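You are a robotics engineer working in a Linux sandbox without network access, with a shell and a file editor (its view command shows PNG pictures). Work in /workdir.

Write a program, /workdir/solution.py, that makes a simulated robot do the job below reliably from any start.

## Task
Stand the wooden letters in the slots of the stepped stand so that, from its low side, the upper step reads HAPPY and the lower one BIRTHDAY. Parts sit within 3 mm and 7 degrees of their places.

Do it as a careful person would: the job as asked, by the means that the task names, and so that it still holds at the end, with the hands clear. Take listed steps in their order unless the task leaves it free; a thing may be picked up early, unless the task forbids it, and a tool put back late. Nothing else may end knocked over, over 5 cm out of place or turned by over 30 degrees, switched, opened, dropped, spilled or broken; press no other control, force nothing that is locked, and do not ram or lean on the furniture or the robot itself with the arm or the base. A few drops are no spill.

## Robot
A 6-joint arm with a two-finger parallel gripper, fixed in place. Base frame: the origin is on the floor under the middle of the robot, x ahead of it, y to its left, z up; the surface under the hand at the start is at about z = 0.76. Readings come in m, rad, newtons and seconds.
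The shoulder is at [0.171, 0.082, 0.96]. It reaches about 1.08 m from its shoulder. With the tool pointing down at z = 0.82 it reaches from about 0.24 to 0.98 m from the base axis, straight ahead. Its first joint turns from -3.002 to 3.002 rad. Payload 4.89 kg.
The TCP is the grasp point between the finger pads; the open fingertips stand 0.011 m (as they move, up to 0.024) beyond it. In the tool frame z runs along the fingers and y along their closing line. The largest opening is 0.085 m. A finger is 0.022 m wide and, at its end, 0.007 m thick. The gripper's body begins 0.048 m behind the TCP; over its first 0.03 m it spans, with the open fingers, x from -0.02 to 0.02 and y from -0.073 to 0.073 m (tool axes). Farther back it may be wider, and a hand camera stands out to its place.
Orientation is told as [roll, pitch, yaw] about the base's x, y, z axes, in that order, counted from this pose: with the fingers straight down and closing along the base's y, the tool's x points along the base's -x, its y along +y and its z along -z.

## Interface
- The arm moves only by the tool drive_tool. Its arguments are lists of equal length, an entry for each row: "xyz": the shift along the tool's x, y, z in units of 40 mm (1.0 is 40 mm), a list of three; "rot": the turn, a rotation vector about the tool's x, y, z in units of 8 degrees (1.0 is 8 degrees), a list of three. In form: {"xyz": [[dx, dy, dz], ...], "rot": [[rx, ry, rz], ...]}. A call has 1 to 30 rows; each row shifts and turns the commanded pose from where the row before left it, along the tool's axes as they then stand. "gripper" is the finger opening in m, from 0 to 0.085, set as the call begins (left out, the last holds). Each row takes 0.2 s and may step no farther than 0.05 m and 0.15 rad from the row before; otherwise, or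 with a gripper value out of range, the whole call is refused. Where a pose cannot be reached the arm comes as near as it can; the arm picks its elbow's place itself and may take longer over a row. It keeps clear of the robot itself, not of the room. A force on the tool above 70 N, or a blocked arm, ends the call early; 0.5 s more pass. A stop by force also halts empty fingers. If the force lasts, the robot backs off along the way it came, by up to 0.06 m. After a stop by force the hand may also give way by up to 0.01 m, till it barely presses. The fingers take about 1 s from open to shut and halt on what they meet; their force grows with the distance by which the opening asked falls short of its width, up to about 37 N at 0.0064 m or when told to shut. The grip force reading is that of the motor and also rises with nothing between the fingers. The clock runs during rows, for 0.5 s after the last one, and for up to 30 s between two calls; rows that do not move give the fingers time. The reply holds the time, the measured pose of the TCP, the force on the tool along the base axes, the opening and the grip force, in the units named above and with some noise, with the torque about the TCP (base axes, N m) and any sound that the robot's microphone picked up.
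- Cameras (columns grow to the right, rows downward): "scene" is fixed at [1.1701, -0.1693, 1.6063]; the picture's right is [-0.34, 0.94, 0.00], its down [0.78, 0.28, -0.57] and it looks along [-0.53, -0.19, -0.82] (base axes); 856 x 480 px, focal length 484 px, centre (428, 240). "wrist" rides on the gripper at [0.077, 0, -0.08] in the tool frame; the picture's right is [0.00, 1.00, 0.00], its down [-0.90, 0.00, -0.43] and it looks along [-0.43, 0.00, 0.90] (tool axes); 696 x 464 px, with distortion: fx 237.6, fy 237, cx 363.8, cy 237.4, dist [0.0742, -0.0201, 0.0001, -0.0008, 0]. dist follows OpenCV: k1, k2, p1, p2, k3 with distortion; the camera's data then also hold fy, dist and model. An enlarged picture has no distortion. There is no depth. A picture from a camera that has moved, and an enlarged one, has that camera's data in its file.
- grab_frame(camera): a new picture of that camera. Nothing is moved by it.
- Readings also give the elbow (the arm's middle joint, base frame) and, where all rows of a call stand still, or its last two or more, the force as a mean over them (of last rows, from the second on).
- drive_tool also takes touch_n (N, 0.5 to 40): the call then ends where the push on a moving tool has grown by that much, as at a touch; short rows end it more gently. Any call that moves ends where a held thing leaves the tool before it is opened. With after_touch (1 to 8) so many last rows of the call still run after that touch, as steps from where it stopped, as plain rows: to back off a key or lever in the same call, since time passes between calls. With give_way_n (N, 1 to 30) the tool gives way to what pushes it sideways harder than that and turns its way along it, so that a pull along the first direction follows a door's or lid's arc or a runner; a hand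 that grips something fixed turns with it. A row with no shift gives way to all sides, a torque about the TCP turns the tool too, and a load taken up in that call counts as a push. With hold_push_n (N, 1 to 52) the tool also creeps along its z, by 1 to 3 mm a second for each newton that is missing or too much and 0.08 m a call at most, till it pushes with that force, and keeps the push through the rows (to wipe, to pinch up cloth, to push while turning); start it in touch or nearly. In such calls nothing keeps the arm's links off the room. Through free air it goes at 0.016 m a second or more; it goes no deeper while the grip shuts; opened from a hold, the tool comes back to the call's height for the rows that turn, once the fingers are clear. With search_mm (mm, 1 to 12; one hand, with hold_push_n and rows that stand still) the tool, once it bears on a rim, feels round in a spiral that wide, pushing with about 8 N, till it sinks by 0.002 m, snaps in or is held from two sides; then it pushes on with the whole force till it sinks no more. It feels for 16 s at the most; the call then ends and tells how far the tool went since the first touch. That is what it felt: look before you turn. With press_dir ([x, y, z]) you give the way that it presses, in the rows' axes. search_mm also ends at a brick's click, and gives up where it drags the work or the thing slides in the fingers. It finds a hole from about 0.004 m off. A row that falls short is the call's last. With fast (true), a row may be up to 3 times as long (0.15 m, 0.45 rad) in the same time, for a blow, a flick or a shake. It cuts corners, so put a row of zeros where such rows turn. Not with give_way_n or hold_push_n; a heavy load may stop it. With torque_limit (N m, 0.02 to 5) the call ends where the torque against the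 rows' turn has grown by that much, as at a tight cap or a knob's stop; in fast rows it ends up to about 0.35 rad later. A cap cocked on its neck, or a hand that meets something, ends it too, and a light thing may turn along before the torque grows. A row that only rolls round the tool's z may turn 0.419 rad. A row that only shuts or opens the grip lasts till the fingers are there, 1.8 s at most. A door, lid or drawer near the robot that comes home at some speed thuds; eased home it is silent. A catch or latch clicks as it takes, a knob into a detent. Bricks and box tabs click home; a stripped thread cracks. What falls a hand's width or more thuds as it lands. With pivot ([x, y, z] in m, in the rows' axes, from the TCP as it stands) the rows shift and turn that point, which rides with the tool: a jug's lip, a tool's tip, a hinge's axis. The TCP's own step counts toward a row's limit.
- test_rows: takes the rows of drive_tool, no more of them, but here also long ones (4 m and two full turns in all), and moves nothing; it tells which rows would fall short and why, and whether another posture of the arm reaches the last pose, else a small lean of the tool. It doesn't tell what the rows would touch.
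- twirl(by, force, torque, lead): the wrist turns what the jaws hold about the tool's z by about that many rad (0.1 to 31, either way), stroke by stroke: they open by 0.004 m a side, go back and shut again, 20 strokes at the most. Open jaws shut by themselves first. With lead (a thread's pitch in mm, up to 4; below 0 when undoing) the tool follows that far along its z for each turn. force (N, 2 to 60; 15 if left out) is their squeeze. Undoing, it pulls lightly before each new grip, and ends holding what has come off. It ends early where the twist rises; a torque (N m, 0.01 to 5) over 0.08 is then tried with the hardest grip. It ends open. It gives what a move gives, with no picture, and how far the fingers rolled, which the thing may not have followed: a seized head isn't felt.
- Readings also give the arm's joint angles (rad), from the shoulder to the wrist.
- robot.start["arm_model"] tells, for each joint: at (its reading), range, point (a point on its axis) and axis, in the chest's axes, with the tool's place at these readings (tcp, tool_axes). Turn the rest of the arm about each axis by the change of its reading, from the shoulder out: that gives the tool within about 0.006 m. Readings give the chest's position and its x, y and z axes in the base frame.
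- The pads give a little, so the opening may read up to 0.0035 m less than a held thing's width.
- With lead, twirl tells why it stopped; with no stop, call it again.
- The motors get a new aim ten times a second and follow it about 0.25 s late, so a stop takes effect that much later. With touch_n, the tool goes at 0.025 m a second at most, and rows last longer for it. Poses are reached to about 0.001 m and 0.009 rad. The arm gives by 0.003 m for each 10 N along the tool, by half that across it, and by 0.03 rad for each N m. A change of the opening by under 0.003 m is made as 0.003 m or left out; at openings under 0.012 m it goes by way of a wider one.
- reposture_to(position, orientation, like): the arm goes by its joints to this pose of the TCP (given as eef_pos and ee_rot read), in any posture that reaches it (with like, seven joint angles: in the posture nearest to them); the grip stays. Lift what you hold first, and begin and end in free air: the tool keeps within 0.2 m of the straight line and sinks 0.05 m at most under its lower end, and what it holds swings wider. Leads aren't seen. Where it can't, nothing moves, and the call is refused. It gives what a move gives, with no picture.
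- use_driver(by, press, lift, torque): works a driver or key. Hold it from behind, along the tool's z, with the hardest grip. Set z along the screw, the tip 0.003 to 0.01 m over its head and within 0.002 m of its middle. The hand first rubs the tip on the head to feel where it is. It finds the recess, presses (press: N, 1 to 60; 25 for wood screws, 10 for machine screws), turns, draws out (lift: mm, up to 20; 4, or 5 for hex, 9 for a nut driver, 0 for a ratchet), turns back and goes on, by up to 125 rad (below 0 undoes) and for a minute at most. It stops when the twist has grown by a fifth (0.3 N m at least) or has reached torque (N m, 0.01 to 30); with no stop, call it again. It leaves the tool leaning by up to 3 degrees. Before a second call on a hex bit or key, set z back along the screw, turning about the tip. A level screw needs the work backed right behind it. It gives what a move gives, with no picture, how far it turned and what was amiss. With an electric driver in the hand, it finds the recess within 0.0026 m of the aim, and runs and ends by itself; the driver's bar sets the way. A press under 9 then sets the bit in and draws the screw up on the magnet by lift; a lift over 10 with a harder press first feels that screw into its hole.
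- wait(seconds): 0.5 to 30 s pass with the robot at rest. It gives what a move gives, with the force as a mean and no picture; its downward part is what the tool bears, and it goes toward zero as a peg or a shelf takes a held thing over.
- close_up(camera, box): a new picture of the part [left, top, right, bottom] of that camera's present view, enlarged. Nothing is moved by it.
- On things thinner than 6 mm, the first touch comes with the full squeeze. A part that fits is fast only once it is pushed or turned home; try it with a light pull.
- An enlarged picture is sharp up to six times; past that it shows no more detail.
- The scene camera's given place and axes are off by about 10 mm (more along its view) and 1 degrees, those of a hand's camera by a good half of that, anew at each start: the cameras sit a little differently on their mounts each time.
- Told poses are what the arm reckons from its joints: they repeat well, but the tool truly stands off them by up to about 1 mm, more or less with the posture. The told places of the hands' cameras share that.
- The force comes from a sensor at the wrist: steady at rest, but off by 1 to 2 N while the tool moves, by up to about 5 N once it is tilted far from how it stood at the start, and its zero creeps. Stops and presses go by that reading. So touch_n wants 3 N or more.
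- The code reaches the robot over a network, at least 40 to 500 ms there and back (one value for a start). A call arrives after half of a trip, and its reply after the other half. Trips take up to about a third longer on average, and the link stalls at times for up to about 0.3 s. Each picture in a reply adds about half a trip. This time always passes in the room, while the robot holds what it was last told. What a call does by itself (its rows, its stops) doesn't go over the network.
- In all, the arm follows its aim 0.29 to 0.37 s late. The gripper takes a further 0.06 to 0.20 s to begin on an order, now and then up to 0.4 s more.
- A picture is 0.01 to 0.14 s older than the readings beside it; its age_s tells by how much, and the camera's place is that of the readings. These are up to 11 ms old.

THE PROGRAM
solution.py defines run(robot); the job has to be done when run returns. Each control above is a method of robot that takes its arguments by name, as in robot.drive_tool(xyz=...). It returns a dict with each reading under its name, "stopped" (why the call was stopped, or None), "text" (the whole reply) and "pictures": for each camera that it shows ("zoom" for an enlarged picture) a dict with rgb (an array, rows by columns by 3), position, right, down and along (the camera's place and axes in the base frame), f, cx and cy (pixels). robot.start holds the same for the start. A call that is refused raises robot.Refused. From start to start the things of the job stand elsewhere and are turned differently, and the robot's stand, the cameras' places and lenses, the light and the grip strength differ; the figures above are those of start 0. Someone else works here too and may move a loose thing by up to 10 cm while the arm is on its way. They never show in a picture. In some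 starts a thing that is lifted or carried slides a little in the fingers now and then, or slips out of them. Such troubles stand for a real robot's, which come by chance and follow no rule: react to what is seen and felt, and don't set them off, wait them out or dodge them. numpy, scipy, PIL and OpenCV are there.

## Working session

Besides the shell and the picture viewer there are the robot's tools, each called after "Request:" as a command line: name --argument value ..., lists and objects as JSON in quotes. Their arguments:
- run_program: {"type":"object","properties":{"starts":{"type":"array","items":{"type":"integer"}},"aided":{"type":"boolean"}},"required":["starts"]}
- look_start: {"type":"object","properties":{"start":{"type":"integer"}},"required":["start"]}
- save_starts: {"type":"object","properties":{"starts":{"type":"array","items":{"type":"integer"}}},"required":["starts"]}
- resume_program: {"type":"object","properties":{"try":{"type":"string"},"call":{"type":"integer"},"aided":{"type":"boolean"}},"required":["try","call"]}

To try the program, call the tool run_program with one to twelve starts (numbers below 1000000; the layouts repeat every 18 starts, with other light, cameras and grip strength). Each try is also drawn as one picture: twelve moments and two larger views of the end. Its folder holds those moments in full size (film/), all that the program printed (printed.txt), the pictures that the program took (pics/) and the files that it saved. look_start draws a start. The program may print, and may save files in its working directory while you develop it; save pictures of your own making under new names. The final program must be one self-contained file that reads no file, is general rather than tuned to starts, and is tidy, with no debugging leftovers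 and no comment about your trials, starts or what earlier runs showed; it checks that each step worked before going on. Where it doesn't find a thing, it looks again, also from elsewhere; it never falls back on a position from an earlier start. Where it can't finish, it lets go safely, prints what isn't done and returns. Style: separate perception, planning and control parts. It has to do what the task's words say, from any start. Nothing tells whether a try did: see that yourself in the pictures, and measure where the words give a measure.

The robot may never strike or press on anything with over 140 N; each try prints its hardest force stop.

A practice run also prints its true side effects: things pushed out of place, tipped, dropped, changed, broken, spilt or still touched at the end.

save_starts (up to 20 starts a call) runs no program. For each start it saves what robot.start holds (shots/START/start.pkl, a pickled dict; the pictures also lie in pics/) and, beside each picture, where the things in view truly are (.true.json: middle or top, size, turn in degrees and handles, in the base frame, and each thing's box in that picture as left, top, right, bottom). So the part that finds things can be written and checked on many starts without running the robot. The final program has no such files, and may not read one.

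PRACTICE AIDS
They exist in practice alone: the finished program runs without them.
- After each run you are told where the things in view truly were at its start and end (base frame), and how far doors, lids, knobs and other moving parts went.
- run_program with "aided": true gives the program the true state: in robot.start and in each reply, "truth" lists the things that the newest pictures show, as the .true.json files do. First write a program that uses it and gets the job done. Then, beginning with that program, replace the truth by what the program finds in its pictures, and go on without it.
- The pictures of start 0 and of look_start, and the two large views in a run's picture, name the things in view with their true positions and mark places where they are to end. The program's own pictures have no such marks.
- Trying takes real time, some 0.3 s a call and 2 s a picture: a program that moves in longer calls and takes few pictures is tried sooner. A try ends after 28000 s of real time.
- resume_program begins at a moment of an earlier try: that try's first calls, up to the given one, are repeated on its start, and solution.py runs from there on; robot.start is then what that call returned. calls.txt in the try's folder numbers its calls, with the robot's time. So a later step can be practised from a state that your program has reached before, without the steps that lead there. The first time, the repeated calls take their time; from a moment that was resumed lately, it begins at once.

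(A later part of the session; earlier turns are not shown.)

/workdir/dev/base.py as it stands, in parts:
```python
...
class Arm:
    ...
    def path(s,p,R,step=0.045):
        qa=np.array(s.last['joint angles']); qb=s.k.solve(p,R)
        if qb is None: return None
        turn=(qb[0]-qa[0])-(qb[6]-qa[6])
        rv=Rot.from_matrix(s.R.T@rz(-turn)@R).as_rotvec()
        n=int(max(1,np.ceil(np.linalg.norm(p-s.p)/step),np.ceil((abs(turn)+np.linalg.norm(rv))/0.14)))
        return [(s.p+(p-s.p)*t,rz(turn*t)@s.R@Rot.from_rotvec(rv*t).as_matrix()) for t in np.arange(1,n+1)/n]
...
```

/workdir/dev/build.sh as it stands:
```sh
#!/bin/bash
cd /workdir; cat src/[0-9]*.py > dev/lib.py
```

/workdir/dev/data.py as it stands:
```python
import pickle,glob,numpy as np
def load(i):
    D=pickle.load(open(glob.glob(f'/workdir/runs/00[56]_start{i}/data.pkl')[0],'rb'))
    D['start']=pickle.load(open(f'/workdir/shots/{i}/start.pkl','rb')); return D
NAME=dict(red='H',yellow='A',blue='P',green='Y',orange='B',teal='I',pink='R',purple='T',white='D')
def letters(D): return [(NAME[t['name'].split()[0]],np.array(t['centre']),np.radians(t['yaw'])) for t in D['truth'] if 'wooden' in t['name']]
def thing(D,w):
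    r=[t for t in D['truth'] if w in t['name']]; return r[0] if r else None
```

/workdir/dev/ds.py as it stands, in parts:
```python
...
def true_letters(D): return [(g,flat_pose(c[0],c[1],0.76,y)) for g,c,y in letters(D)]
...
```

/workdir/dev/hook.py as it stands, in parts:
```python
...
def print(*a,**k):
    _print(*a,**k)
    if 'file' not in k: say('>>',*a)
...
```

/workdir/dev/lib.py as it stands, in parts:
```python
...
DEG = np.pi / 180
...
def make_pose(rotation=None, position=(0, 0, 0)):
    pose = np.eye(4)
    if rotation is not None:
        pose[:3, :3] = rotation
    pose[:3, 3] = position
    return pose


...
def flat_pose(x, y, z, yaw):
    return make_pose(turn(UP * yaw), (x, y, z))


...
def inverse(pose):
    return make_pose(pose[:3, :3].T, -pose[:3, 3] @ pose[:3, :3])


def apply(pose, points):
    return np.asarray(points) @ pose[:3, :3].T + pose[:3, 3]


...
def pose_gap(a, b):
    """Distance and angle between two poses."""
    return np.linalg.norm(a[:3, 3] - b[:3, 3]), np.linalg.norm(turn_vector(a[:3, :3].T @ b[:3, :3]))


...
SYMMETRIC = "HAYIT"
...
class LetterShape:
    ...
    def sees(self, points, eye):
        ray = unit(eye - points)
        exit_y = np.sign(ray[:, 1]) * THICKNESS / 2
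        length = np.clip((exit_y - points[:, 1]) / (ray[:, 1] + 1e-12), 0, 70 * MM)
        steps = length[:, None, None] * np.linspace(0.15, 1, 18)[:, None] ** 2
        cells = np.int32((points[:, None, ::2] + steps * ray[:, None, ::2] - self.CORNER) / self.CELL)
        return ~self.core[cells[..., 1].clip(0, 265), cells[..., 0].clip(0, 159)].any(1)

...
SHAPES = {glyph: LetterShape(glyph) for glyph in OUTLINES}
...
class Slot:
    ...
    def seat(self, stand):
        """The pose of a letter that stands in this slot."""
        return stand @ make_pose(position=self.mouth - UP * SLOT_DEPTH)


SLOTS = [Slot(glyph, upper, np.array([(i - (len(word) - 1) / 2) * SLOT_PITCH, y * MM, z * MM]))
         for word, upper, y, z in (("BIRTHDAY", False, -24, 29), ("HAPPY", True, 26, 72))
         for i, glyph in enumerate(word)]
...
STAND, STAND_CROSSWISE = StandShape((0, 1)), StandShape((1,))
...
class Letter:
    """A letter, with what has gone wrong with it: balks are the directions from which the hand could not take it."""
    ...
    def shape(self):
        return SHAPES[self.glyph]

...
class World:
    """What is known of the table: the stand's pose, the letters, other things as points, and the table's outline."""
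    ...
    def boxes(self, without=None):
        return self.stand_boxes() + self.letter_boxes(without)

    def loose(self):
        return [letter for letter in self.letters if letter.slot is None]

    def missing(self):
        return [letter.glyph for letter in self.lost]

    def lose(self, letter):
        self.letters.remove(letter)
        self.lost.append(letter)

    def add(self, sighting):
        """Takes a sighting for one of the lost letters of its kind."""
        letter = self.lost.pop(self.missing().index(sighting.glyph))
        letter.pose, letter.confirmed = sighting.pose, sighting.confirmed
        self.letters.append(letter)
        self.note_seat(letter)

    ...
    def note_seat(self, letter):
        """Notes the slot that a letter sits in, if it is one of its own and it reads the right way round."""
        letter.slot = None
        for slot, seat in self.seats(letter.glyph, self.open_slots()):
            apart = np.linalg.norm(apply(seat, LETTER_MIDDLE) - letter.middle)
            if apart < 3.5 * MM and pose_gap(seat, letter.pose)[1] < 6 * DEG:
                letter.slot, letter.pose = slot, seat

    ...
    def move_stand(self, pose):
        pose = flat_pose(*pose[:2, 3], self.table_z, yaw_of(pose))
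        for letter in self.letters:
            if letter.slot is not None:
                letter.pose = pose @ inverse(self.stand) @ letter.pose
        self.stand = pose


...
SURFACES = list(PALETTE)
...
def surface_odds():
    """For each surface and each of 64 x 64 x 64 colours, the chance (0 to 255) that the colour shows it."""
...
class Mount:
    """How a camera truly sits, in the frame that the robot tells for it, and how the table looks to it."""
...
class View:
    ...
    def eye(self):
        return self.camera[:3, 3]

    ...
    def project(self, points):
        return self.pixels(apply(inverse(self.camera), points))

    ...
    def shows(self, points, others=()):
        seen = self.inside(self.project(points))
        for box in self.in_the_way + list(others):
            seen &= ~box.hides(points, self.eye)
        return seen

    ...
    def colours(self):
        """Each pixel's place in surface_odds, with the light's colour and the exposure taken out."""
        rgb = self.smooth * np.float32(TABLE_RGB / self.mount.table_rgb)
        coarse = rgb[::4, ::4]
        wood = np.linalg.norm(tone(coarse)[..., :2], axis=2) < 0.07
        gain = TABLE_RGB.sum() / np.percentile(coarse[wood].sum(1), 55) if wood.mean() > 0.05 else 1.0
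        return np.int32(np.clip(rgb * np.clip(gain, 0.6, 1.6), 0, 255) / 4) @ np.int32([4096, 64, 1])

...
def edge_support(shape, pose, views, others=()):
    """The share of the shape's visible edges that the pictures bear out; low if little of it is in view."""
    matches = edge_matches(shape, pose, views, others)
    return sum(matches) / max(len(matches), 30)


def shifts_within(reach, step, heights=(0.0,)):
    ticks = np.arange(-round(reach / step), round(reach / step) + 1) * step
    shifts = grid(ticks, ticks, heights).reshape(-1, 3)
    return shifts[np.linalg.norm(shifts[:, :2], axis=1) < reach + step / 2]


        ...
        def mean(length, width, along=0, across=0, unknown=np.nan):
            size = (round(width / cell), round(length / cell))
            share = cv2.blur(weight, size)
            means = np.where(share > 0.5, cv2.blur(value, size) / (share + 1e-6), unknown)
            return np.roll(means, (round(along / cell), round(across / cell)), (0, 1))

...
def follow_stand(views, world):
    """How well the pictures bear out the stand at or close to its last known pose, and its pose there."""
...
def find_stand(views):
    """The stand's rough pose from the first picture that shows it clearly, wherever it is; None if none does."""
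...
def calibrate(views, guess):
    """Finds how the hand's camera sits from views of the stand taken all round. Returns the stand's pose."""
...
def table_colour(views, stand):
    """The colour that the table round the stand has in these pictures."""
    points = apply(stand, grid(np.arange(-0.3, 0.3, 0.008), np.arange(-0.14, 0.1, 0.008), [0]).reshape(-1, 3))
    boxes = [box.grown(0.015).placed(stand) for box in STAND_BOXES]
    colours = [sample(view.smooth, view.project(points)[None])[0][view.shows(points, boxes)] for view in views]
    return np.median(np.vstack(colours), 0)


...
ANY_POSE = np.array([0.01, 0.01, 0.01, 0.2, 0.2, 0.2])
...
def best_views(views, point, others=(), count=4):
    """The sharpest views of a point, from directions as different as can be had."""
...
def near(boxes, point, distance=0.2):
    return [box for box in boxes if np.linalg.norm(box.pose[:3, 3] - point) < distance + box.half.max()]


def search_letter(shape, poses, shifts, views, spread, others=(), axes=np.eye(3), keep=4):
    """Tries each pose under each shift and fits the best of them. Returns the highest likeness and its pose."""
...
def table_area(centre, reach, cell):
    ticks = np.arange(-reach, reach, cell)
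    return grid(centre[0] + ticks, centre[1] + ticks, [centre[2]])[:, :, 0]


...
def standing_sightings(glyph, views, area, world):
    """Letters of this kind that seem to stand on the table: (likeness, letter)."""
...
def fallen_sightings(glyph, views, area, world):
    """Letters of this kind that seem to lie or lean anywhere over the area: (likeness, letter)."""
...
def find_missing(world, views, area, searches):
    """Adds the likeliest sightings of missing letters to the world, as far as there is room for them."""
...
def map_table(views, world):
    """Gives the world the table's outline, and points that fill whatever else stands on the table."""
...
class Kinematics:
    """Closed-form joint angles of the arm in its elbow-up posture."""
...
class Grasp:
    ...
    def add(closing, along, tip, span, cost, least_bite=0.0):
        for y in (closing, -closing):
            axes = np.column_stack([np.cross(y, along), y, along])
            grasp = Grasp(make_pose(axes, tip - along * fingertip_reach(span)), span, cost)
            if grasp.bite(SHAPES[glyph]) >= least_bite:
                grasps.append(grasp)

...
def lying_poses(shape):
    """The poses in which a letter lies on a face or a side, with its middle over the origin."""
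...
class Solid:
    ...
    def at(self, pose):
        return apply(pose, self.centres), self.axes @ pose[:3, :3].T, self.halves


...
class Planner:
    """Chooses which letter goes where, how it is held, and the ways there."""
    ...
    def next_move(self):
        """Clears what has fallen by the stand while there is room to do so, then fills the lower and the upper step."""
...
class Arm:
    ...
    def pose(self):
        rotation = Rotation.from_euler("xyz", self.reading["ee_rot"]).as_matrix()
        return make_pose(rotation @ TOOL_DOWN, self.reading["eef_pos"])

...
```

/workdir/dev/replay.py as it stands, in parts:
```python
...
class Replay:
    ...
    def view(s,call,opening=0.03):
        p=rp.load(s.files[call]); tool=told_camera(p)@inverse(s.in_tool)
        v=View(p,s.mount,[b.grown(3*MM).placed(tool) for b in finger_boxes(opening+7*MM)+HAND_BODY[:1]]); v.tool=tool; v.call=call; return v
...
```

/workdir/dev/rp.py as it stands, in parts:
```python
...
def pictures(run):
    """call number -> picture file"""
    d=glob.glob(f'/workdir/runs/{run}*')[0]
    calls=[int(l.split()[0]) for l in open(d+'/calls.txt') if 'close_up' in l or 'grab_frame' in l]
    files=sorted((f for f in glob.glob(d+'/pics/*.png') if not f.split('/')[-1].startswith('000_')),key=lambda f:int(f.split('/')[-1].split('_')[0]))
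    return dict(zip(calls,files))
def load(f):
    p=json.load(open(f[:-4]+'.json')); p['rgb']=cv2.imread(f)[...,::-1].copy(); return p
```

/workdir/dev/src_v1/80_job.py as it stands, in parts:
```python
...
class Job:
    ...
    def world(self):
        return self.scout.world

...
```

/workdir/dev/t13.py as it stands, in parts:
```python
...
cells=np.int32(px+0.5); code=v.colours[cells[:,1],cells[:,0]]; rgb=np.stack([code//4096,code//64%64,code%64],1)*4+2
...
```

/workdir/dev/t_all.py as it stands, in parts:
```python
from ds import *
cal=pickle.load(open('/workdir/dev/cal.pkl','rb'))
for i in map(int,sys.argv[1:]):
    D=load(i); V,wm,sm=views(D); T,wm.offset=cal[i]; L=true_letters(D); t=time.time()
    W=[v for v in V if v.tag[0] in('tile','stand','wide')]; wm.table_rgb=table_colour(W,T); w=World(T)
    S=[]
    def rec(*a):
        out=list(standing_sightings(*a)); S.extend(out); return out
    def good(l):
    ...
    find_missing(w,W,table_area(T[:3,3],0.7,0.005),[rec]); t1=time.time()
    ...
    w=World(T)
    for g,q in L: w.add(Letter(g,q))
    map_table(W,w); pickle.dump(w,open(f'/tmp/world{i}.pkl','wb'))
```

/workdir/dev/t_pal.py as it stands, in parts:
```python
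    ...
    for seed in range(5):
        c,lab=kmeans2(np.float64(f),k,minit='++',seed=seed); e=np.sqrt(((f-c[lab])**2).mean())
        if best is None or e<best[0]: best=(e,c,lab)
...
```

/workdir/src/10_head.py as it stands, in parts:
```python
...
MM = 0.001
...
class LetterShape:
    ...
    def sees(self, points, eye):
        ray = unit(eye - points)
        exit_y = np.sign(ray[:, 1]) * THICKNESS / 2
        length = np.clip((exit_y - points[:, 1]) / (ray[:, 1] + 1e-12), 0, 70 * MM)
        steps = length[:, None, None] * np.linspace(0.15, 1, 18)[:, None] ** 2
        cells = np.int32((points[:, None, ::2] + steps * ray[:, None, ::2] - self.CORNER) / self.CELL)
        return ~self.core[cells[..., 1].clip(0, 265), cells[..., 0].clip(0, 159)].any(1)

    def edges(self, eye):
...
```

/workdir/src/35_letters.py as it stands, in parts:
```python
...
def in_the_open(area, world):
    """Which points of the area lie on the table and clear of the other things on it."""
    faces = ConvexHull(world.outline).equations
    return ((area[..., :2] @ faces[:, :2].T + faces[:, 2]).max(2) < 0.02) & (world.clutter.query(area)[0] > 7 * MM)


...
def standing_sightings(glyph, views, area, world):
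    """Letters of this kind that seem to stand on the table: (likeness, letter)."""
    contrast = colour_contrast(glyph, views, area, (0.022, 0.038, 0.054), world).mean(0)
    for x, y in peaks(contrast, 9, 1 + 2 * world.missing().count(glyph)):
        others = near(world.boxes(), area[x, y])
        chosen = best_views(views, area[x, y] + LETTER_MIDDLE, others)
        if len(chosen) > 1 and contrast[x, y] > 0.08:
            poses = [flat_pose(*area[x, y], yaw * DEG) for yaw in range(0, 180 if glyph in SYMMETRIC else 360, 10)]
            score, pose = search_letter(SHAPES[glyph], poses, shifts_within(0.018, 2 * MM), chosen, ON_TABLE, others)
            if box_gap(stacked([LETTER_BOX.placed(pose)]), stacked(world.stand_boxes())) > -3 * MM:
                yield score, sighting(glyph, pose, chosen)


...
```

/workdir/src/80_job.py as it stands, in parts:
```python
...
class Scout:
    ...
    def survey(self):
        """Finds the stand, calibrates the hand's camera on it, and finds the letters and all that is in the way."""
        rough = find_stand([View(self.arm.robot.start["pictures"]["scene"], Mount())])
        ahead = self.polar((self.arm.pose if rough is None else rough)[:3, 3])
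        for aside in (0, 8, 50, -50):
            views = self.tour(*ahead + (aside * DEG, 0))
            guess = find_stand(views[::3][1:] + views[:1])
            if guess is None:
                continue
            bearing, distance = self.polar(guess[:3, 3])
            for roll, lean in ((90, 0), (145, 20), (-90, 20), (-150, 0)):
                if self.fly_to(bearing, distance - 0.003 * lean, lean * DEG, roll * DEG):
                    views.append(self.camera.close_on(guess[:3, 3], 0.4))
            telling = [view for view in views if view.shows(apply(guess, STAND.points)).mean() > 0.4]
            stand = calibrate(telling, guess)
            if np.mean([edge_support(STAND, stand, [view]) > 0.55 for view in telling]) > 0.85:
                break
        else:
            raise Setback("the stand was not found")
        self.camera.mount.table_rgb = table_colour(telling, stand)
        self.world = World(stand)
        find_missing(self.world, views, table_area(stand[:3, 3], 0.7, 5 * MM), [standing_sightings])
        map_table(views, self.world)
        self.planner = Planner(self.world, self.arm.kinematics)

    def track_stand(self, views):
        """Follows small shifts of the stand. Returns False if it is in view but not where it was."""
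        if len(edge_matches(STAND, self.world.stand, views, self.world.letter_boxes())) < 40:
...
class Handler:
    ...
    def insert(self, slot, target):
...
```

```bash
cd /workdir && python3 - <<'EOF'
import sys; sys.path.insert(0,'dev'); from ed import sub
sub('src/10_head.py','''        return ~self.core[cells[..., 1].clip(0, 265), cells[..., 0].clip(0, 159)].any(1)
''','''        return (length < 0.01 * MM) | ~self.core[cells[..., 1].clip(0, 265), cells[..., 0].clip(0, 159)].any(1)
''')
sub('src/35_letters.py','''    """Which points of the area lie on the table and clear of the other things on it."""
    faces = ConvexHull(world.outline).equations
    return ((area[..., :2] @ faces[:, :2].T + faces[:, 2]).max(2) < 0.02) & (world.clutter.query(area)[0] > 7 * MM)
''','''    """Which points of the area lie on the table and clear of the other things on it, as far as that is known."""
    if world.outline is None:
        return np.ones(area.shape[:-1], bool)
    faces = ConvexHull(world.outline).equations
    return ((area[..., :2] @ faces[:, :2].T + faces[:, 2]).max(-1) < 0.02) & (world.clutter.query(area)[0] > 7 * MM)
''')
sub('src/35_letters.py','''(0.022, 0.038, 0.054), world).mean(0)
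''','''(0.022, 0.038, 0.054), world).mean(0) * in_the_open(area, world)
''')
sub('src/80_job.py','''        map_table(views, self.world)
        self.planner = Planner''','''        map_table(views, self.world)
        for letter in self.world.loose():
            if not in_the_open(letter.pose[:3, 3], self.world):
                self.world.lose(letter)
        self.planner = Planner''')
EOF
dev/build.sh; cd dev; sed -i '/^pts=/,$d' t13.py; sed -i "s/map_table(W,w); pickle/map_table(W,w); print('   in clutter',[l.glyph for l in w.letters if not in_the_open(l.pose[:3,3],w)],'least room',round(min(w.clutter.query(l.pose[:3,3])[0] for l in w.letters)*1000)); pickle/" t_all.py
(OMP_NUM_THREADS=1 python3 t_all.py 0 1 2 3 4 5 6 7 8 > /tmp/a.txt 2>&1 & OMP_NUM_THREADS=1 python3 t_all.py 9 10 11 12 13 14 15 16 17 > /tmp/b.txt 2>&1; wait; cat /tmp/a.txt /tmp/b.txt | paste - - | sed 's/np.float64//g'); OMP_NUM_THREADS=1 python3 t13.py | head -3 | sed 's/np.float64//g'
```

```text
0 23 missing [] bad [] low [('D', 54)] false []	   in clutter [] least room 113
1 24 missing [] bad [] low [('D', 57)] false [('B', 49)]	   in clutter [] least room 83
2 24 missing [] bad [] low [] false []	   in clutter [] least room 54
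3 23 missing [] bad [] low [] false []	   in clutter [] least room 74
4 25 missing [] bad [] low [] false []	   in clutter [] least room 62
5 22 missing [] bad [] low [('D', 56)] false [('H', 43), ('H', 44)]	   in clutter [] least room 78
6 27 missing ['R', 'P'] bad [] low [('B', 59)] false []	   in clutter [] least room 67
7 21 missing ['R', 'T', 'P'] bad [] low [] false []	   in clutter [] least room 67
8 22 missing ['B'] bad [] low [('D', 62)] false []	   in clutter [] least room 48
9 22 missing [] bad [] low [] false []	   in clutter [] least room 125
10 19 missing [] bad [] low [] false []	   in clutter [] least room 64
11 17 missing ['B', 'P'] bad [] low [] false []	   in clutter [] least room 43
12 18 missing ['T', 'D', 'H'] bad [] low [] false []	   in clutter [] least room 118
13 23 missing [] bad [] low [('D', 55), ('H', 61), ('Y', 60)] false []	   in clutter [] least room 40
14 22 missing ['P'] bad ['A'] low [('D', 56)] false [('A', 69)]	   in clutter [] least room 79
15 31 missing [] bad [] low [('D', 54)] false [('D', 43), ('H', 43)]	   in clutter [] least room 39
16 27 missing [] bad [] low [] false []	   in clutter [] least room 84
17 25 missing ['H'] bad [] low [] false []	   in clutter [] least room 90
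0.714032259711279 [-0.17052058 -0.12624747  0.00779395] [-4.88906716e-05  9.99999961e-01  2.75309900e-04]
free [-0.17055204 -0.12634525  0.00790558] [0.00474218 0.9999855  0.00255217]
[(253, (0.76), 0.52), (254, (0.69), 0.49), (256, (0.85), 0.52), (257, (0.74), 0.47), (259, (0.73), 0.56), (260, (0.63), 0.55), (263, (0.82), 0.58), (264, (0.8), 0.59), (250, (0.73), 0.5)]
```

```bash
cd /workdir/dev && cat > t14.py <<'EOF'
from replay import *
import ds
for run in sys.argv[1:]:
    i=int(run.split('start')[1])%18; L=ds.true_letters(ds.load(i))
    s=Replay.__new__(Replay); s.files=rp.pictures(run); s.dir=glob.glob(f'/workdir/runs/{run}')[0]
    s.times={int(l.split()[0]):float(l.split()[1]) for l in open(s.dir+'/calls.txt')}
    s.mount=Mount(); s.in_tool=make_pose(Rotation.from_matrix(np.column_stack([[0,1,0],[-.902,0,-.431],[-.431,0,.902]])).as_matrix(),(0.077,0,-0.08))
    t=float(open(s.dir+'/log.txt').readline().split()[0])+0.6
    V=[s.view(c,0.085) for c in s.files if s.times[c]<=t]
    guess=find_stand(V[:24:3][1:]+V[:1]); telling=[v for v in V if v.shows(apply(guess,STAND.points)).mean()>0.4]
    stand=calibrate(telling,guess); s.mount.table_rgb=table_colour(telling,stand); w=World(stand); S=[]
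    def rec(*a):
        out=list(standing_sightings(*a)); S.extend(out); return out
    def good(l): return any(g==l.glyph and pose_gap(q,l.pose)[0]<0.006 and (pose_gap(q,l.pose)[1]<0.1 or g in SYMMETRIC and pose_gap(q,l.pose)[1]>3.04) for g,q in L)
    find_missing(w,V,table_area(stand[:3,3],0.7,5*MM),[rec]); map_table(V,w)
    print(i,'missing',w.missing(),'bad',[l.glyph for l in w.letters if not good(l)],'low',[(l.glyph,round(s*100)) for s,l in S if good(l) and s<0.66],'false',[(l.glyph,round(s*100)) for s,l in S if s>0.45 and not good(l)],'room',round(min(w.clutter.query(l.pose[:3,3])[0] for l in w.letters)*1000),flush=True)
EOF
(OMP_NUM_THREADS=1 python3 t14.py 018_start73 018_start75 018_start76 018_start77 018_start78 018_start80 018_start81 018_start89 015_start38 > /tmp/a.txt 2>&1 & OMP_NUM_THREADS=1 python3 t14.py 019_start79 020_start100 020_start102 020_start103 020_start104 020_start105 020_start106 015_start47 014_start36 > /tmp/b.txt 2>&1; wait; cat /tmp/a.txt /tmp/b.txt | cut -c1-200)
```

```text
1 missing [] bad [] low [] false [] room 67
3 missing [] bad [] low [('B', 65), ('D', 60), ('H', 56), ('P', 66), ('R', 64)] false [] room 74
4 missing [] bad [] low [('A', 63), ('A', 66), ('B', 64), ('D', 64), ('H', 63), ('H', 60), ('P', 66), ('R', 61), ('Y', 62)] false [] room 67
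5 missing [] bad [] low [('D', 63), ('H', 65)] false [] room 80
6 missing [] bad [] low [('B', 63), ('D', 60), ('H', 64), ('H', 65), ('P', 63), ('Y', 65)] false [] room 69
8 missing [] bad [] low [] false [] room 46
9 missing [] bad [] low [] false [('D', 57)] room 122
17 missing [] bad [] low [('B', 62)] false [] room 89
2 missing [] bad [] low [('D', 51), ('H', 65), ('R', 65)] false [] room 60
7 missing [] bad [] low [('D', 56), ('H', 65), ('H', 66), ('P', 66)] false [] room 66
10 missing [] bad [] low [('H', 65)] false [] room 65
12 missing [] bad [] low [('D', 66), ('H', 66), ('H', 64)] false [] room 122
13 missing [] bad [] low [('D', 59), ('H', 63)] false [] room 42
14 missing [] bad [] low [('D', 55)] false [('D', 50)] room 80
15 missing [] bad [] low [('D', 53)] false [('H', 46)] room 40
16 missing ['H'] bad [] low [('D', 64)] false [] room 80
11 missing [] bad [] low [('A', 61), ('D', 50), ('H', 66), ('H', 62), ('P', 64), ('P', 66), ('R', 65), ('T', 66), ('Y', 62), ('Y', 65)] false [] room 44
0 missing [] bad [] low [('D', 58)] false [] room 120
```

```bash
cd /workdir/dev && cat > t15.py <<'EOF'
from replay import *
import lib
for run,t,up in (('020_start100',1121.5,'Y'),('020_start102',1449,'HPY')):
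    R=Replay(run); n=8
    if run.endswith('102'):
        t=[float(l.split()[0]) for l in open(R.dir+'/log.txt') if 'LOOKED 8' in l and "missing ['P']" in l][0]+0.3; up=''
    V=R.at(t,8); seats=[s for s in SLOTS if not s.upper or (s.glyph in up and s is not SLOTS[10])]
    w=R.world([(s.glyph,s.seat(R.stand)) for s in seats]); sup,p=follow_stand(V[::2],w); w.move_stand(p)
    t0=time.time(); out=list(fallen_sightings('P',V,table_area(w.stand[:3,3],0.16,5*MM),w))
    print(run,t,round(sup,2),[(round(float(s),2),np.round(apply(inverse(w.stand),l.middle)*1000).tolist(),np.round((inverse(w.stand)@l.pose)[:3,2],2).tolist()) for s,l in out],round(time.time()-t0))
    c=apply(w.stand,((-0.016,-0.003,0.047) if run.endswith('100') else (0.013,-0.005,0.048)))
    ar=c+0.02*np.vstack([np.eye(3),-np.eye(3)]); print([round(float(v.shows(ar,w.boxes()).mean()),2) for v in V])
    best=[]
    for rest in lying_poses(SHAPES['P']):
        for yaw in (0,90,180,270):
            q=w.stand@flat_pose(*apply(inverse(w.stand),c)[:2],0.029,yaw*DEG)@rest
            if abs((inverse(w.stand)@q)[1,1])>0.9:
                sc,q=search_letter(SHAPES['P'],[q],shifts_within(4*MM,2*MM),V[1::2],ANY_POSE*0.2,w.boxes()); best.append(round(float(sc),2))
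    print('   at the true spot',best)
EOF
OMP_NUM_THREADS=1 python3 t15.py
```

```text
020_start100 1121.5 0.73 [(0.0, [68.0, -17.0, 137.0], [-0.94, 0.05, -0.35])] 7
[0.33, 0.33, 0.17, 0.17, 0.33, 0.33, 0.17, 0.17]
   at the true spot [0.3, 0.41, 0.52, 0.21]
020_start102 964.3 0.63 [(0.64, [45.0, 26.0, 91.0], [-0.0, 0.0, 1.0]), (0.0, [119.0, 126.0, 12.0], [-0.32, -0.63, 0.71])] 18
[0.17, 0.17, 0.17, 0.17, 0.33, 0.33, 0.17, 0.17]
   at the true spot [0.32, 0.56, 0.74, 0.28]
```

```bash
cd /workdir/dev && cat > t16.py <<'EOF'
from replay import *
import ds,lib
for run in sys.argv[1:]:
    i=int(run.split('start')[1])%18; L=ds.true_letters(ds.load(i)); R=Replay(run)
    t=float(open(R.dir+'/log.txt').readline().split()[0])+0.6; V=R.at(t,40,0.085); w=World(R.stand); full=R.world([])
    for sc,l in standing_sightings('D',V,table_area(R.stand[:3,3],0.7,5*MM),w):
        if sc<0.4: continue
        o=near(w.boxes(),l.middle); ch=best_views(V,l.middle,o); sh=l.shape
        pts=[apply(l.pose,sh.paint[sh.sees(sh.paint,apply(inverse(l.pose),v.eye))]) for v in ch]
        code=np.concatenate([v.colours[tuple(np.int32(v.project(p)+.5).clip(0,v.size-1).T[::-1])] for v,p in zip(ch,pts)])
        odds={s:int(surface_odds()[k][code].mean()/2.55) for k,s in enumerate(SURFACES) if surface_odds()[k][code].mean()>12}
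        miss=code[surface_odds()[SURFACES.index('D')][code]<80]; rgb=np.stack([miss//4096,miss//64%64,miss%64],1)*4+2; rgb=rgb[np.argsort(rgb.sum(1))]
        print(i,'true' if any(pose_gap(q,l.pose)[0]<0.006 for g,q in L) else 'FALSE',round(sc,2),'edges',round(edge_support(sh,l.pose,ch,o),2),odds,'open',bool(in_the_open(l.pose[:3,3],full)),np.round(l.middle,2),' '.join(bytes(np.uint8(np.median(c,0))).hex() for c in np.array_split(rgb,5) if len(c)),flush=True)
EOF
cat > t17.py <<'EOF'
from ds import *
for i in (10,12,16,5):
  for g,k in (('P',10),('H',8),('A',9),('Y',12),('T',3)):
    D=load(i); w0=pickle.load(open(f'/tmp/world{i}.pkl','rb')); rng=np.random.default_rng(i+k)
    w=World(w0.stand,clutter=w0.clutter,outline=w0.outline); P=Planner(w,Kinematics(D['start']))
    for s in SLOTS[:8]+(SLOTS[11:12] if k>8 else []):
        if s is not SLOTS[k]: w.add(Letter(s.glyph,s.seat(w.stand)))
    opts=[q for rest in lying_poses(SHAPES[g]) for yaw in range(0,360,90) if abs((q:=flat_pose(rng.uniform(-.08,.08),-0.004,0.029,yaw*DEG)@rest)[1,1])>0.9]
    q=opts[rng.integers(len(opts))]; w.add(Letter(g,w.stand@q)); log=[]; t=time.time()
    for _ in range(16):
        m=P.next_move()
        if not m: break
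        log.append(m.letter.glyph+('' if m.slot else '*')); m.letter.pose=m.target; m.letter.parkings+=not m.slot; w.note_seat(m.letter)
    print(i,g,np.round(q[2,:3],1),'ok' if not w.loose() else 'BAD',' '.join(log),round(time.time()-t),flush=True)
EOF
(OMP_NUM_THREADS=1 timeout 560 python3 t16.py 018_start81 020_start104 015_start38 015_start47 020_start105 019_start79 > /tmp/a.txt 2>&1 & OMP_NUM_THREADS=1 timeout 560 python3 t17.py > /tmp/b.txt 2>&1; wait; cat /tmp/a.txt /tmp/b.txt | cut -c1-220)
```

```text
9 true 0.66 edges 0.72 {'D': 38, 'table': 26, 'dark': 33} open True [ 0.36 -0.47  0.79] 4e361e 5a422e 624a36 a6826a ba927a
9 FALSE 0.57 edges 0.57 {'D': 71, 'table': 25} open False [ 0.55 -1.06  0.79] 9e7246 c09a7c c49e86 c6a48c caaa92
14 true 0.55 edges 0.67 {'D': 29, 'table': 27, 'dark': 39} open True [ 0.54 -0.51  0.79] 5a3a26 62422e 6a4a32 76563a b68e72
14 FALSE 0.5 edges 0.5 {'D': 84, 'table': 9} open False [ 0.57 -1.02  0.79] 7a6662 826e6e 867272 a67a5a d0b4a8
2 true 0.51 edges 0.67 {'D': 26, 'table': 35, 'dark': 36} open True [ 0.43 -0.58  0.79] 4e321e 623e22 6a4a32 927256 be9a7e
11 true 0.5 edges 0.59 {'D': 31, 'table': 24, 'dark': 40} open True [ 0.46 -0.42  0.79] 5e422e 6a4a36 6e4e3a 865e4a ba927e
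15 true 0.53 edges 0.69 {'D': 26, 'table': 37, 'dark': 33} open True [ 0.34 -0.62  0.79] 52321a 5e3e22 6a4226 7a4e2e b2967e
7 true 0.56 edges 0.72 {'D': 28, 'table': 41, 'dark': 28} open True [ 0.58 -0.1   0.79] 5e3e22 7a523e 966a46 9a7656 a68672
10 P [1. 0. 0.] BAD I* I* I* I* I* I* I 71
10 H [-1.  0.  0.] BAD H* H H* H H* H H* H H* H H* H 99
10 A [ 1.   0.  -0.2] BAD  6
10 Y [-1.  0. -0.] ok I* T* Y* T I Y* Y 32
10 T [-1.  0.  0.] ok D* T* D T 19
12 P [-1.  0.  0.] ok I* T* P* T I P 34
12 H [-1.  0.  0.] ok I* T* H* T I H 35
12 A [ 1.   0.  -0.2] BAD  6
12 Y [ 1.  0. -0.] BAD D* D D* D D* D D* D D* D D* D 186
```

```bash
cd /workdir && ls src dev && wc -l src/*.py && cat dev/mk.sh && cat src/35_letters.py
```

```text
dev:
base.py
build.sh
cal.pkl
col.pkl
data.py
drop.py
drop_late.py
ds.py
ed.py
exp1.py
exp2.py
exp3.py
exp4.py
exp5.py
fit0.py
hook.py
layouts.py
lib.py
mk.sh
mont.py
moved.py
probe.py
rect0.py
rect1.py
replay.py
rp.py
src_v1
stub.py
t1.py
t10.py
t11.py
t12.py
t13.py
t14.py
t15.py
t16.py
t17.py
t2.py
t3.py
t4.py
t5.py
t6.py
t7.py
t8.py
t9.py
t_all.py
t_cal.py
t_clut.py
t_col.py
t_let.py
t_mem.py
t_pal.py
t_plan.py
t_show.py
t_stand.py
x0.npy

src:
10_head.py
15_world.py
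20_view.py
25_stand.py
35_letters.py
40_clutter.py
50_kin.py
55_plan.py
70_arm.py
80_job.py
  328 src/10_head.py
   92 src/15_world.py
  280 src/20_view.py
  116 src/25_stand.py
  238 src/35_letters.py
   77 src/40_clutter.py
   60 src/50_kin.py
  325 src/55_plan.py
  109 src/70_arm.py
  375 src/80_job.py
 2000 total
#!/bin/bash
cd /workdir; dev/build.sh; cat dev/lib.py "$@" > solution.py; python3 -c "import runpy; runpy.run_path('/workdir/solution.py')"; rm -f log.txt


# Likenesses from which a letter is taken to be there, and the pixels per metre of a close view.
LIKELY, CERTAIN, SHARP = 0.5, 0.68, 1200
ANY_POSE = np.array([0.01, 0.01, 0.01, 0.2, 0.2, 0.2])


def paint_fit(shape, pose, shifts, views, others=()):
    """How much of the letter's painted surface has its colour in the pictures under each shift."""
    total, count = np.zeros(len(shifts)), 0
    for view in views:
        points = apply(pose, shape.paint[shape.sees(shape.paint, apply(inverse(pose), view.eye))])
        points = points[view.shows(points, others)]
        total += view.chance_of(shape.glyph, shifted_pixels(view, points, shifts)).sum(1)
        count += len(points)
    return total / max(count, 30)


def likeness(shape, pose, views, others=()):
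    """How well the pictures bear out a letter at this pose by edges and colour, from 0 to 1."""
    paint = paint_fit(shape, pose, np.zeros((1, 3)), views, others)[0]
    return edge_support(shape, pose, views, others) * min(1.0, paint / 0.45) ** 0.5


def best_views(views, point, others=(), count=4):
    """The sharpest views of a point, from directions as different as can be had."""
    around = point + 0.02 * np.vstack([np.eye(3), -np.eye(3)])
    left, chosen = [view for view in views if view.shows(around, others).mean() > 0.6], []

    def worth(view):
        apart = [np.linalg.norm(unit(view.eye - point) - unit(other.eye - point)) for other in chosen]
        return min(view.scale_at(point), 2500) * (0.05 + min(apart + [0.5]))

    while left and len(chosen) < count:
        chosen.append(max(left, key=worth))
        left = [view for view in left if np.linalg.norm(view.eye - chosen[-1].eye) > 0.03]
    return chosen


def near(boxes, point, distance=0.2):
    return [box for box in boxes if np.linalg.norm(box.pose[:3, 3] - point) < distance + box.half.max()]


def search_letter(shape, poses, shifts, views, spread, others=(), axes=np.eye(3), keep=4):
    """Tries each pose under each shift and fits the best of them. Returns the highest likeness and its pose."""
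    tries = []
    for pose in poses:
        fit = edge_fit(shape, pose, shifts, views, others) + 0.3 * paint_fit(shape, pose, shifts, views, others)
        tries.append((fit.max(), shifted(pose, shifts[fit.argmax()])))
    fitted = [align(shape, seed, views, spread, (2.5, 2, 1.5, 1, 0.7, 0.5), others, axes)
              for seed in best_distinct(tries, keep, np.inf, 17 * DEG)]
    return max(((likeness(shape, pose, views, others), pose) for pose in fitted), key=score_of)


def both_ways(glyph, pose):
    """The pose, and its mirror image if the letter looks different from behind."""
    return [pose] if glyph in SYMMETRIC else [pose, pose @ HALF_TURN]


def look_alikes(pose):
    """The pose, and those in which the painted part of a letter takes up the same room."""
    glyph_middle = UP * (FOOT + HEIGHT) / 2
    return [pose] + [nudged(pose, glyph_middle, np.r_[0, 0, 0, axis * np.pi]) for axis in pose[:3, :3].T]


def table_area(centre, reach, cell):
    ticks = np.arange(-reach, reach, cell)
    return grid(centre[0] + ticks, centre[1] + ticks, [centre[2]])[:, :, 0]


def in_the_open(area, world):
    """Which points of the area lie on the table and clear of the other things on it, as far as that is known."""
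    if world.outline is None:
        return np.ones(area.shape[:-1], bool)
    faces = ConvexHull(world.outline).equations
    return ((area[..., :2] @ faces[:, :2].T + faces[:, 2]).max(-1) < 0.02) & (world.clutter.query(area)[0] > 7 * MM)


def colour_contrast(glyph, views, area, heights, world):
    """For each height over the area, how much more the letter's colour shows there than round about. Known things
    are left out where they may hide that height, and so are known letters of the same colour."""
    points = area.reshape(-1, 3)
    twins = [letter.box for letter in world.letters if letter.glyph == glyph]
    tops = [(box.corners()[:, 2].max() - world.table_z, box) for box in world.boxes()]
    total, weight = np.zeros((2, len(heights), len(points)), np.float32)
    for view, (level, height) in product(views, enumerate(heights)):
        pixels = shifted_pixels(view, points, UP[None] * height)[0]
        clear = view.clear_at(pixels, twins + [box for top, box in tops if top > height + 0.03])
        clear = clear * np.float32(min(view.focal / 500, 1))
        total[level] += clear * view.chance_of(glyph, pixels)
        weight[level] += clear
    votes = (total / (weight + 0.5)).reshape(-1, *area.shape[:2])
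    across = np.array([0, 1, 1]) / (area[1, 0, 0] - area[0, 0, 0])
    return ndimage.gaussian_filter(votes, 7 * MM * across) - 1.5 * ndimage.gaussian_filter(votes, 30 * MM * across)


def sighting(glyph, pose, views):
    """A letter as it was seen. One that has fallen counts as confirmed only if it was seen from close by."""
    letter = Letter(glyph, pose)
    letter.confirmed = letter.upright or sum(view.scale_at(letter.middle) > SHARP for view in views) > 1
    return letter


def standing_sightings(glyph, views, area, world):
    """Letters of this kind that seem to stand on the table: (likeness, letter)."""
    contrast = colour_contrast(glyph, views, area, (0.022, 0.038, 0.054), world).mean(0) * in_the_open(area, world)
    for x, y in peaks(contrast, 9, 1 + 2 * world.missing().count(glyph)):
        others = near(world.boxes(), area[x, y])
        chosen = best_views(views, area[x, y] + LETTER_MIDDLE, others)
        if len(chosen) > 1 and contrast[x, y] > 0.08:
            poses = [flat_pose(*area[x, y], yaw * DEG) for yaw in range(0, 180 if glyph in SYMMETRIC else 360, 10)]
            score, pose = search_letter(SHAPES[glyph], poses, shifts_within(0.018, 2 * MM), chosen, ON_TABLE, others)
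            if box_gap(stacked([LETTER_BOX.placed(pose)]), stacked(world.stand_boxes())) > -3 * MM:
                yield score, sighting(glyph, pose, chosen)


def seated_sightings(glyph, views, _area, world):
    """Letters of this kind that seem to stand in any of the open slots, either way round: (likeness, letter)."""
    shape, rises = SHAPES[glyph], np.outer(np.arange(0, 13, 1.5) * MM, UP)
    for seat in [slot.seat(world.stand) for slot in world.open_slots()]:
        others = near(world.boxes(), seat[:3, 3])
        chosen = best_views(views, apply(seat, LETTER_MIDDLE + UP * SLOT_DEPTH), others)
        if len(chosen) > 1 and paint_fit(shape, seat, rises, chosen, others).max() > 0.2:
            score, pose = search_letter(shape, both_ways(glyph, seat), rises, chosen, ANY_POSE * 0.1, others)
            yield score, sighting(glyph, pose, chosen)


@lru_cache
def attitudes():
    """Rotations spread over all the ways that a letter can lie, those square to the table among them."""
    rotations = []
    for slant in np.arange(0, 181, 15) * DEG:
        around = max(1, 4 * round(6 * np.sin(slant)))
        rotations += [(yaw, slant, roll) for roll in np.arange(around) * 2 * np.pi / around
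                      for yaw in np.arange(0, 360, 15) * DEG]
    return Rotation.from_euler("ZYZ", rotations).as_matrix()


def colour_poses(shape, spot, views, others, count=150):
    """The poses round a spot in which most of the letter's body falls on its colour and the space next to it not."""
    body = shape.paint[::4] - shape.paint.mean(0)
    halo = LETTER_BOX.grown(4 * MM).skin(16 * MM) - shape.paint.mean(0)
    weights = np.r_[np.full(len(body), 1 / len(body)), np.full(len(halo), -0.5 / len(halo))]
    ticks = np.arange(-30, 31) * 2 * MM
    cube = spot + grid(ticks, ticks, ticks).reshape(-1, 3)
    shown = [(view.shows(cube, others), view.chance_of(shape.glyph, view.project(cube))) for view in views]
    votes = sum(seen * chance for seen, chance in shown) / (sum(seen for seen, _ in shown) + 0.3)
    votes = votes.reshape((len(ticks),) * 3) ** 2
    turned = np.vstack([body, halo]) @ attitudes().transpose(0, 2, 1)
    shifts = shifts_within(8 * MM, 4 * MM, np.array([-8, -4, 0, 4, 8]) * MM)
    fits = []
    for shift in shifts:
        cells = np.int32((turned + shift) / (2 * MM) + 30.5).clip(0, 60)
        fits.append(votes[cells[..., 0], cells[..., 1], cells[..., 2]] @ weights)
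    fits = np.array(fits)
    return [make_pose(attitudes()[i], spot + shifts[fits[:, i].argmax()] - attitudes()[i] @ shape.paint.mean(0))
            for i in np.argsort(-fits.max(0))[:count]]


def put_to_rest(shape, pose, table_z):
    """The poses close to this one in which the letter lies or stands squarely on the table."""
    for normal, depth in shape.rests:
        facing = pose[:3, :3] @ normal
        level = nudged(pose, LETTER_MIDDLE, np.r_[0, 0, 0, np.cross(facing, -UP)])
        height = apply(level, normal * depth)[2] - table_z
        if facing[2] < -np.cos(12 * DEG) and abs(height) < 6 * MM:
            yield raised(level, -height)


def settle(shape, guess, views, world, others):
    """The likeness and pose of a letter about here, whichever way round, given that it rests on the table or
    leans on something."""
    _, pose = search_letter(shape, look_alikes(guess), shifts_within(4 * MM, 2 * MM), views, ANY_POSE * 0.2, others)
    fits = [(0.0, pose)]
    for rest in put_to_rest(shape, pose, world.table_z):
        rest = align(shape, rest, views, ON_TABLE, (1.5, 1, 0.7, 0.5), others)
        fits.append((likeness(shape, rest, views, others), rest))
    body = apply(pose, shape.paint)
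    sunk = np.mean([box.holds(body) for box in world.stand_boxes()], 1).max()
    if (others and box_gap(stacked([LETTER_BOX.placed(pose)]), stacked(others)) < 3 * MM and sunk < 0.3
            and apply(pose, shape.points)[:, 2].min() > world.table_z - 3 * MM):
        fits.append((likeness(shape, pose, views, others) - 0.04, pose))
    return max(fits, key=score_of)


def fallen_sightings(glyph, views, area, world):
    """Letters of this kind that seem to lie or lean anywhere over the area: (likeness, letter)."""
    shape, heights = SHAPES[glyph], np.arange(0.002, 0.135, 0.006)
    contrast = colour_contrast(glyph, views, area, heights, world)
    contrast = ndimage.gaussian_filter1d(contrast, 1.0, 0, mode="nearest")
    by_stand = world.stand_boxes()[0].grown(0.03).holds(area)
    contrast *= in_the_open(area, world) & (by_stand | (heights < 0.05)[:, None, None])
    for level, x, y in peaks(contrast, (11, 11, 11), 2 + world.missing().count(glyph)):
        spot = area[x, y] + UP * max(heights[level], 8 * MM)
        others = near(world.boxes(), spot, 0.12)
        chosen = best_views(views, spot, others)
        if len(chosen) > 1 and contrast[level, x, y] > 0.06:
            shifts = shifts_within(4 * MM, 2 * MM, np.arange(-4, 5, 2) * MM)
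            _, pose = search_letter(shape, colour_poses(shape, spot, chosen, others), shifts, chosen, ANY_POSE,
                                    others, keep=10)
            score, pose = settle(shape, pose, chosen, world, others)
            yield score, sighting(glyph, pose, chosen)


def find_missing(world, views, area, searches):
    """Adds the likeliest sightings of missing letters to the world, as far as there is room for them."""
    def add_above(least):
        for score, seen in sorted(sightings, key=score_of, reverse=True):
            if score > least and seen.glyph in world.missing() and all(
                    np.linalg.norm(seen.middle - other.middle) > 13 * MM for other in world.letters):
                world.add(seen)

    sightings = []
    for search in searches:
        sightings += [entry for glyph in sorted(set(world.missing())) for entry in search(glyph, views, area, world)]
        add_above(CERTAIN)
    add_above(LIKELY)


def recheck_letter(letter, views, world):
    """The likeness and pose of a letter where it was last seen, from several sides."""
    return settle(letter.shape, letter.pose, views, world, near(world.boxes(letter), letter.middle))


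def refine_letter(letter, view, others):
    """The likeness and pose of a letter that may stand a little aside of where it was last seen."""
    poses = [nudged(letter.pose, LETTER_MIDDLE, np.r_[0, 0, 0, UP * angle * DEG]) for angle in range(-12, 13, 4)]
    return search_letter(letter.shape, poses, shifts_within(9 * MM, MM), [view], ON_TABLE, near(others, letter.middle))


def refine_along(letter, direction, distances_mm, view, others):
    """The likeness and pose of a letter that is guided by the pads or a slot and may have slid one way."""
    sideways = unit(np.cross(direction, np.eye(3)[abs(direction).argmin()]))
    axes = np.column_stack([sideways, np.cross(direction, sideways), direction])
    others, spread = near(others, letter.middle), np.array([0.3 * MM, 0.3 * MM, 2 * MM, 0.002, 0.002, 0.002])
    stayed, slid = (search_letter(letter.shape, [letter.pose], np.outer(distances, direction * MM), [view], spread,
                                  others, axes) for distances in ((-0.5, 0, 0.5), np.arange(*distances_mm, 0.5)))
    return slid if score_of(slid) > score_of(stayed) + 0.03 else stayed
```

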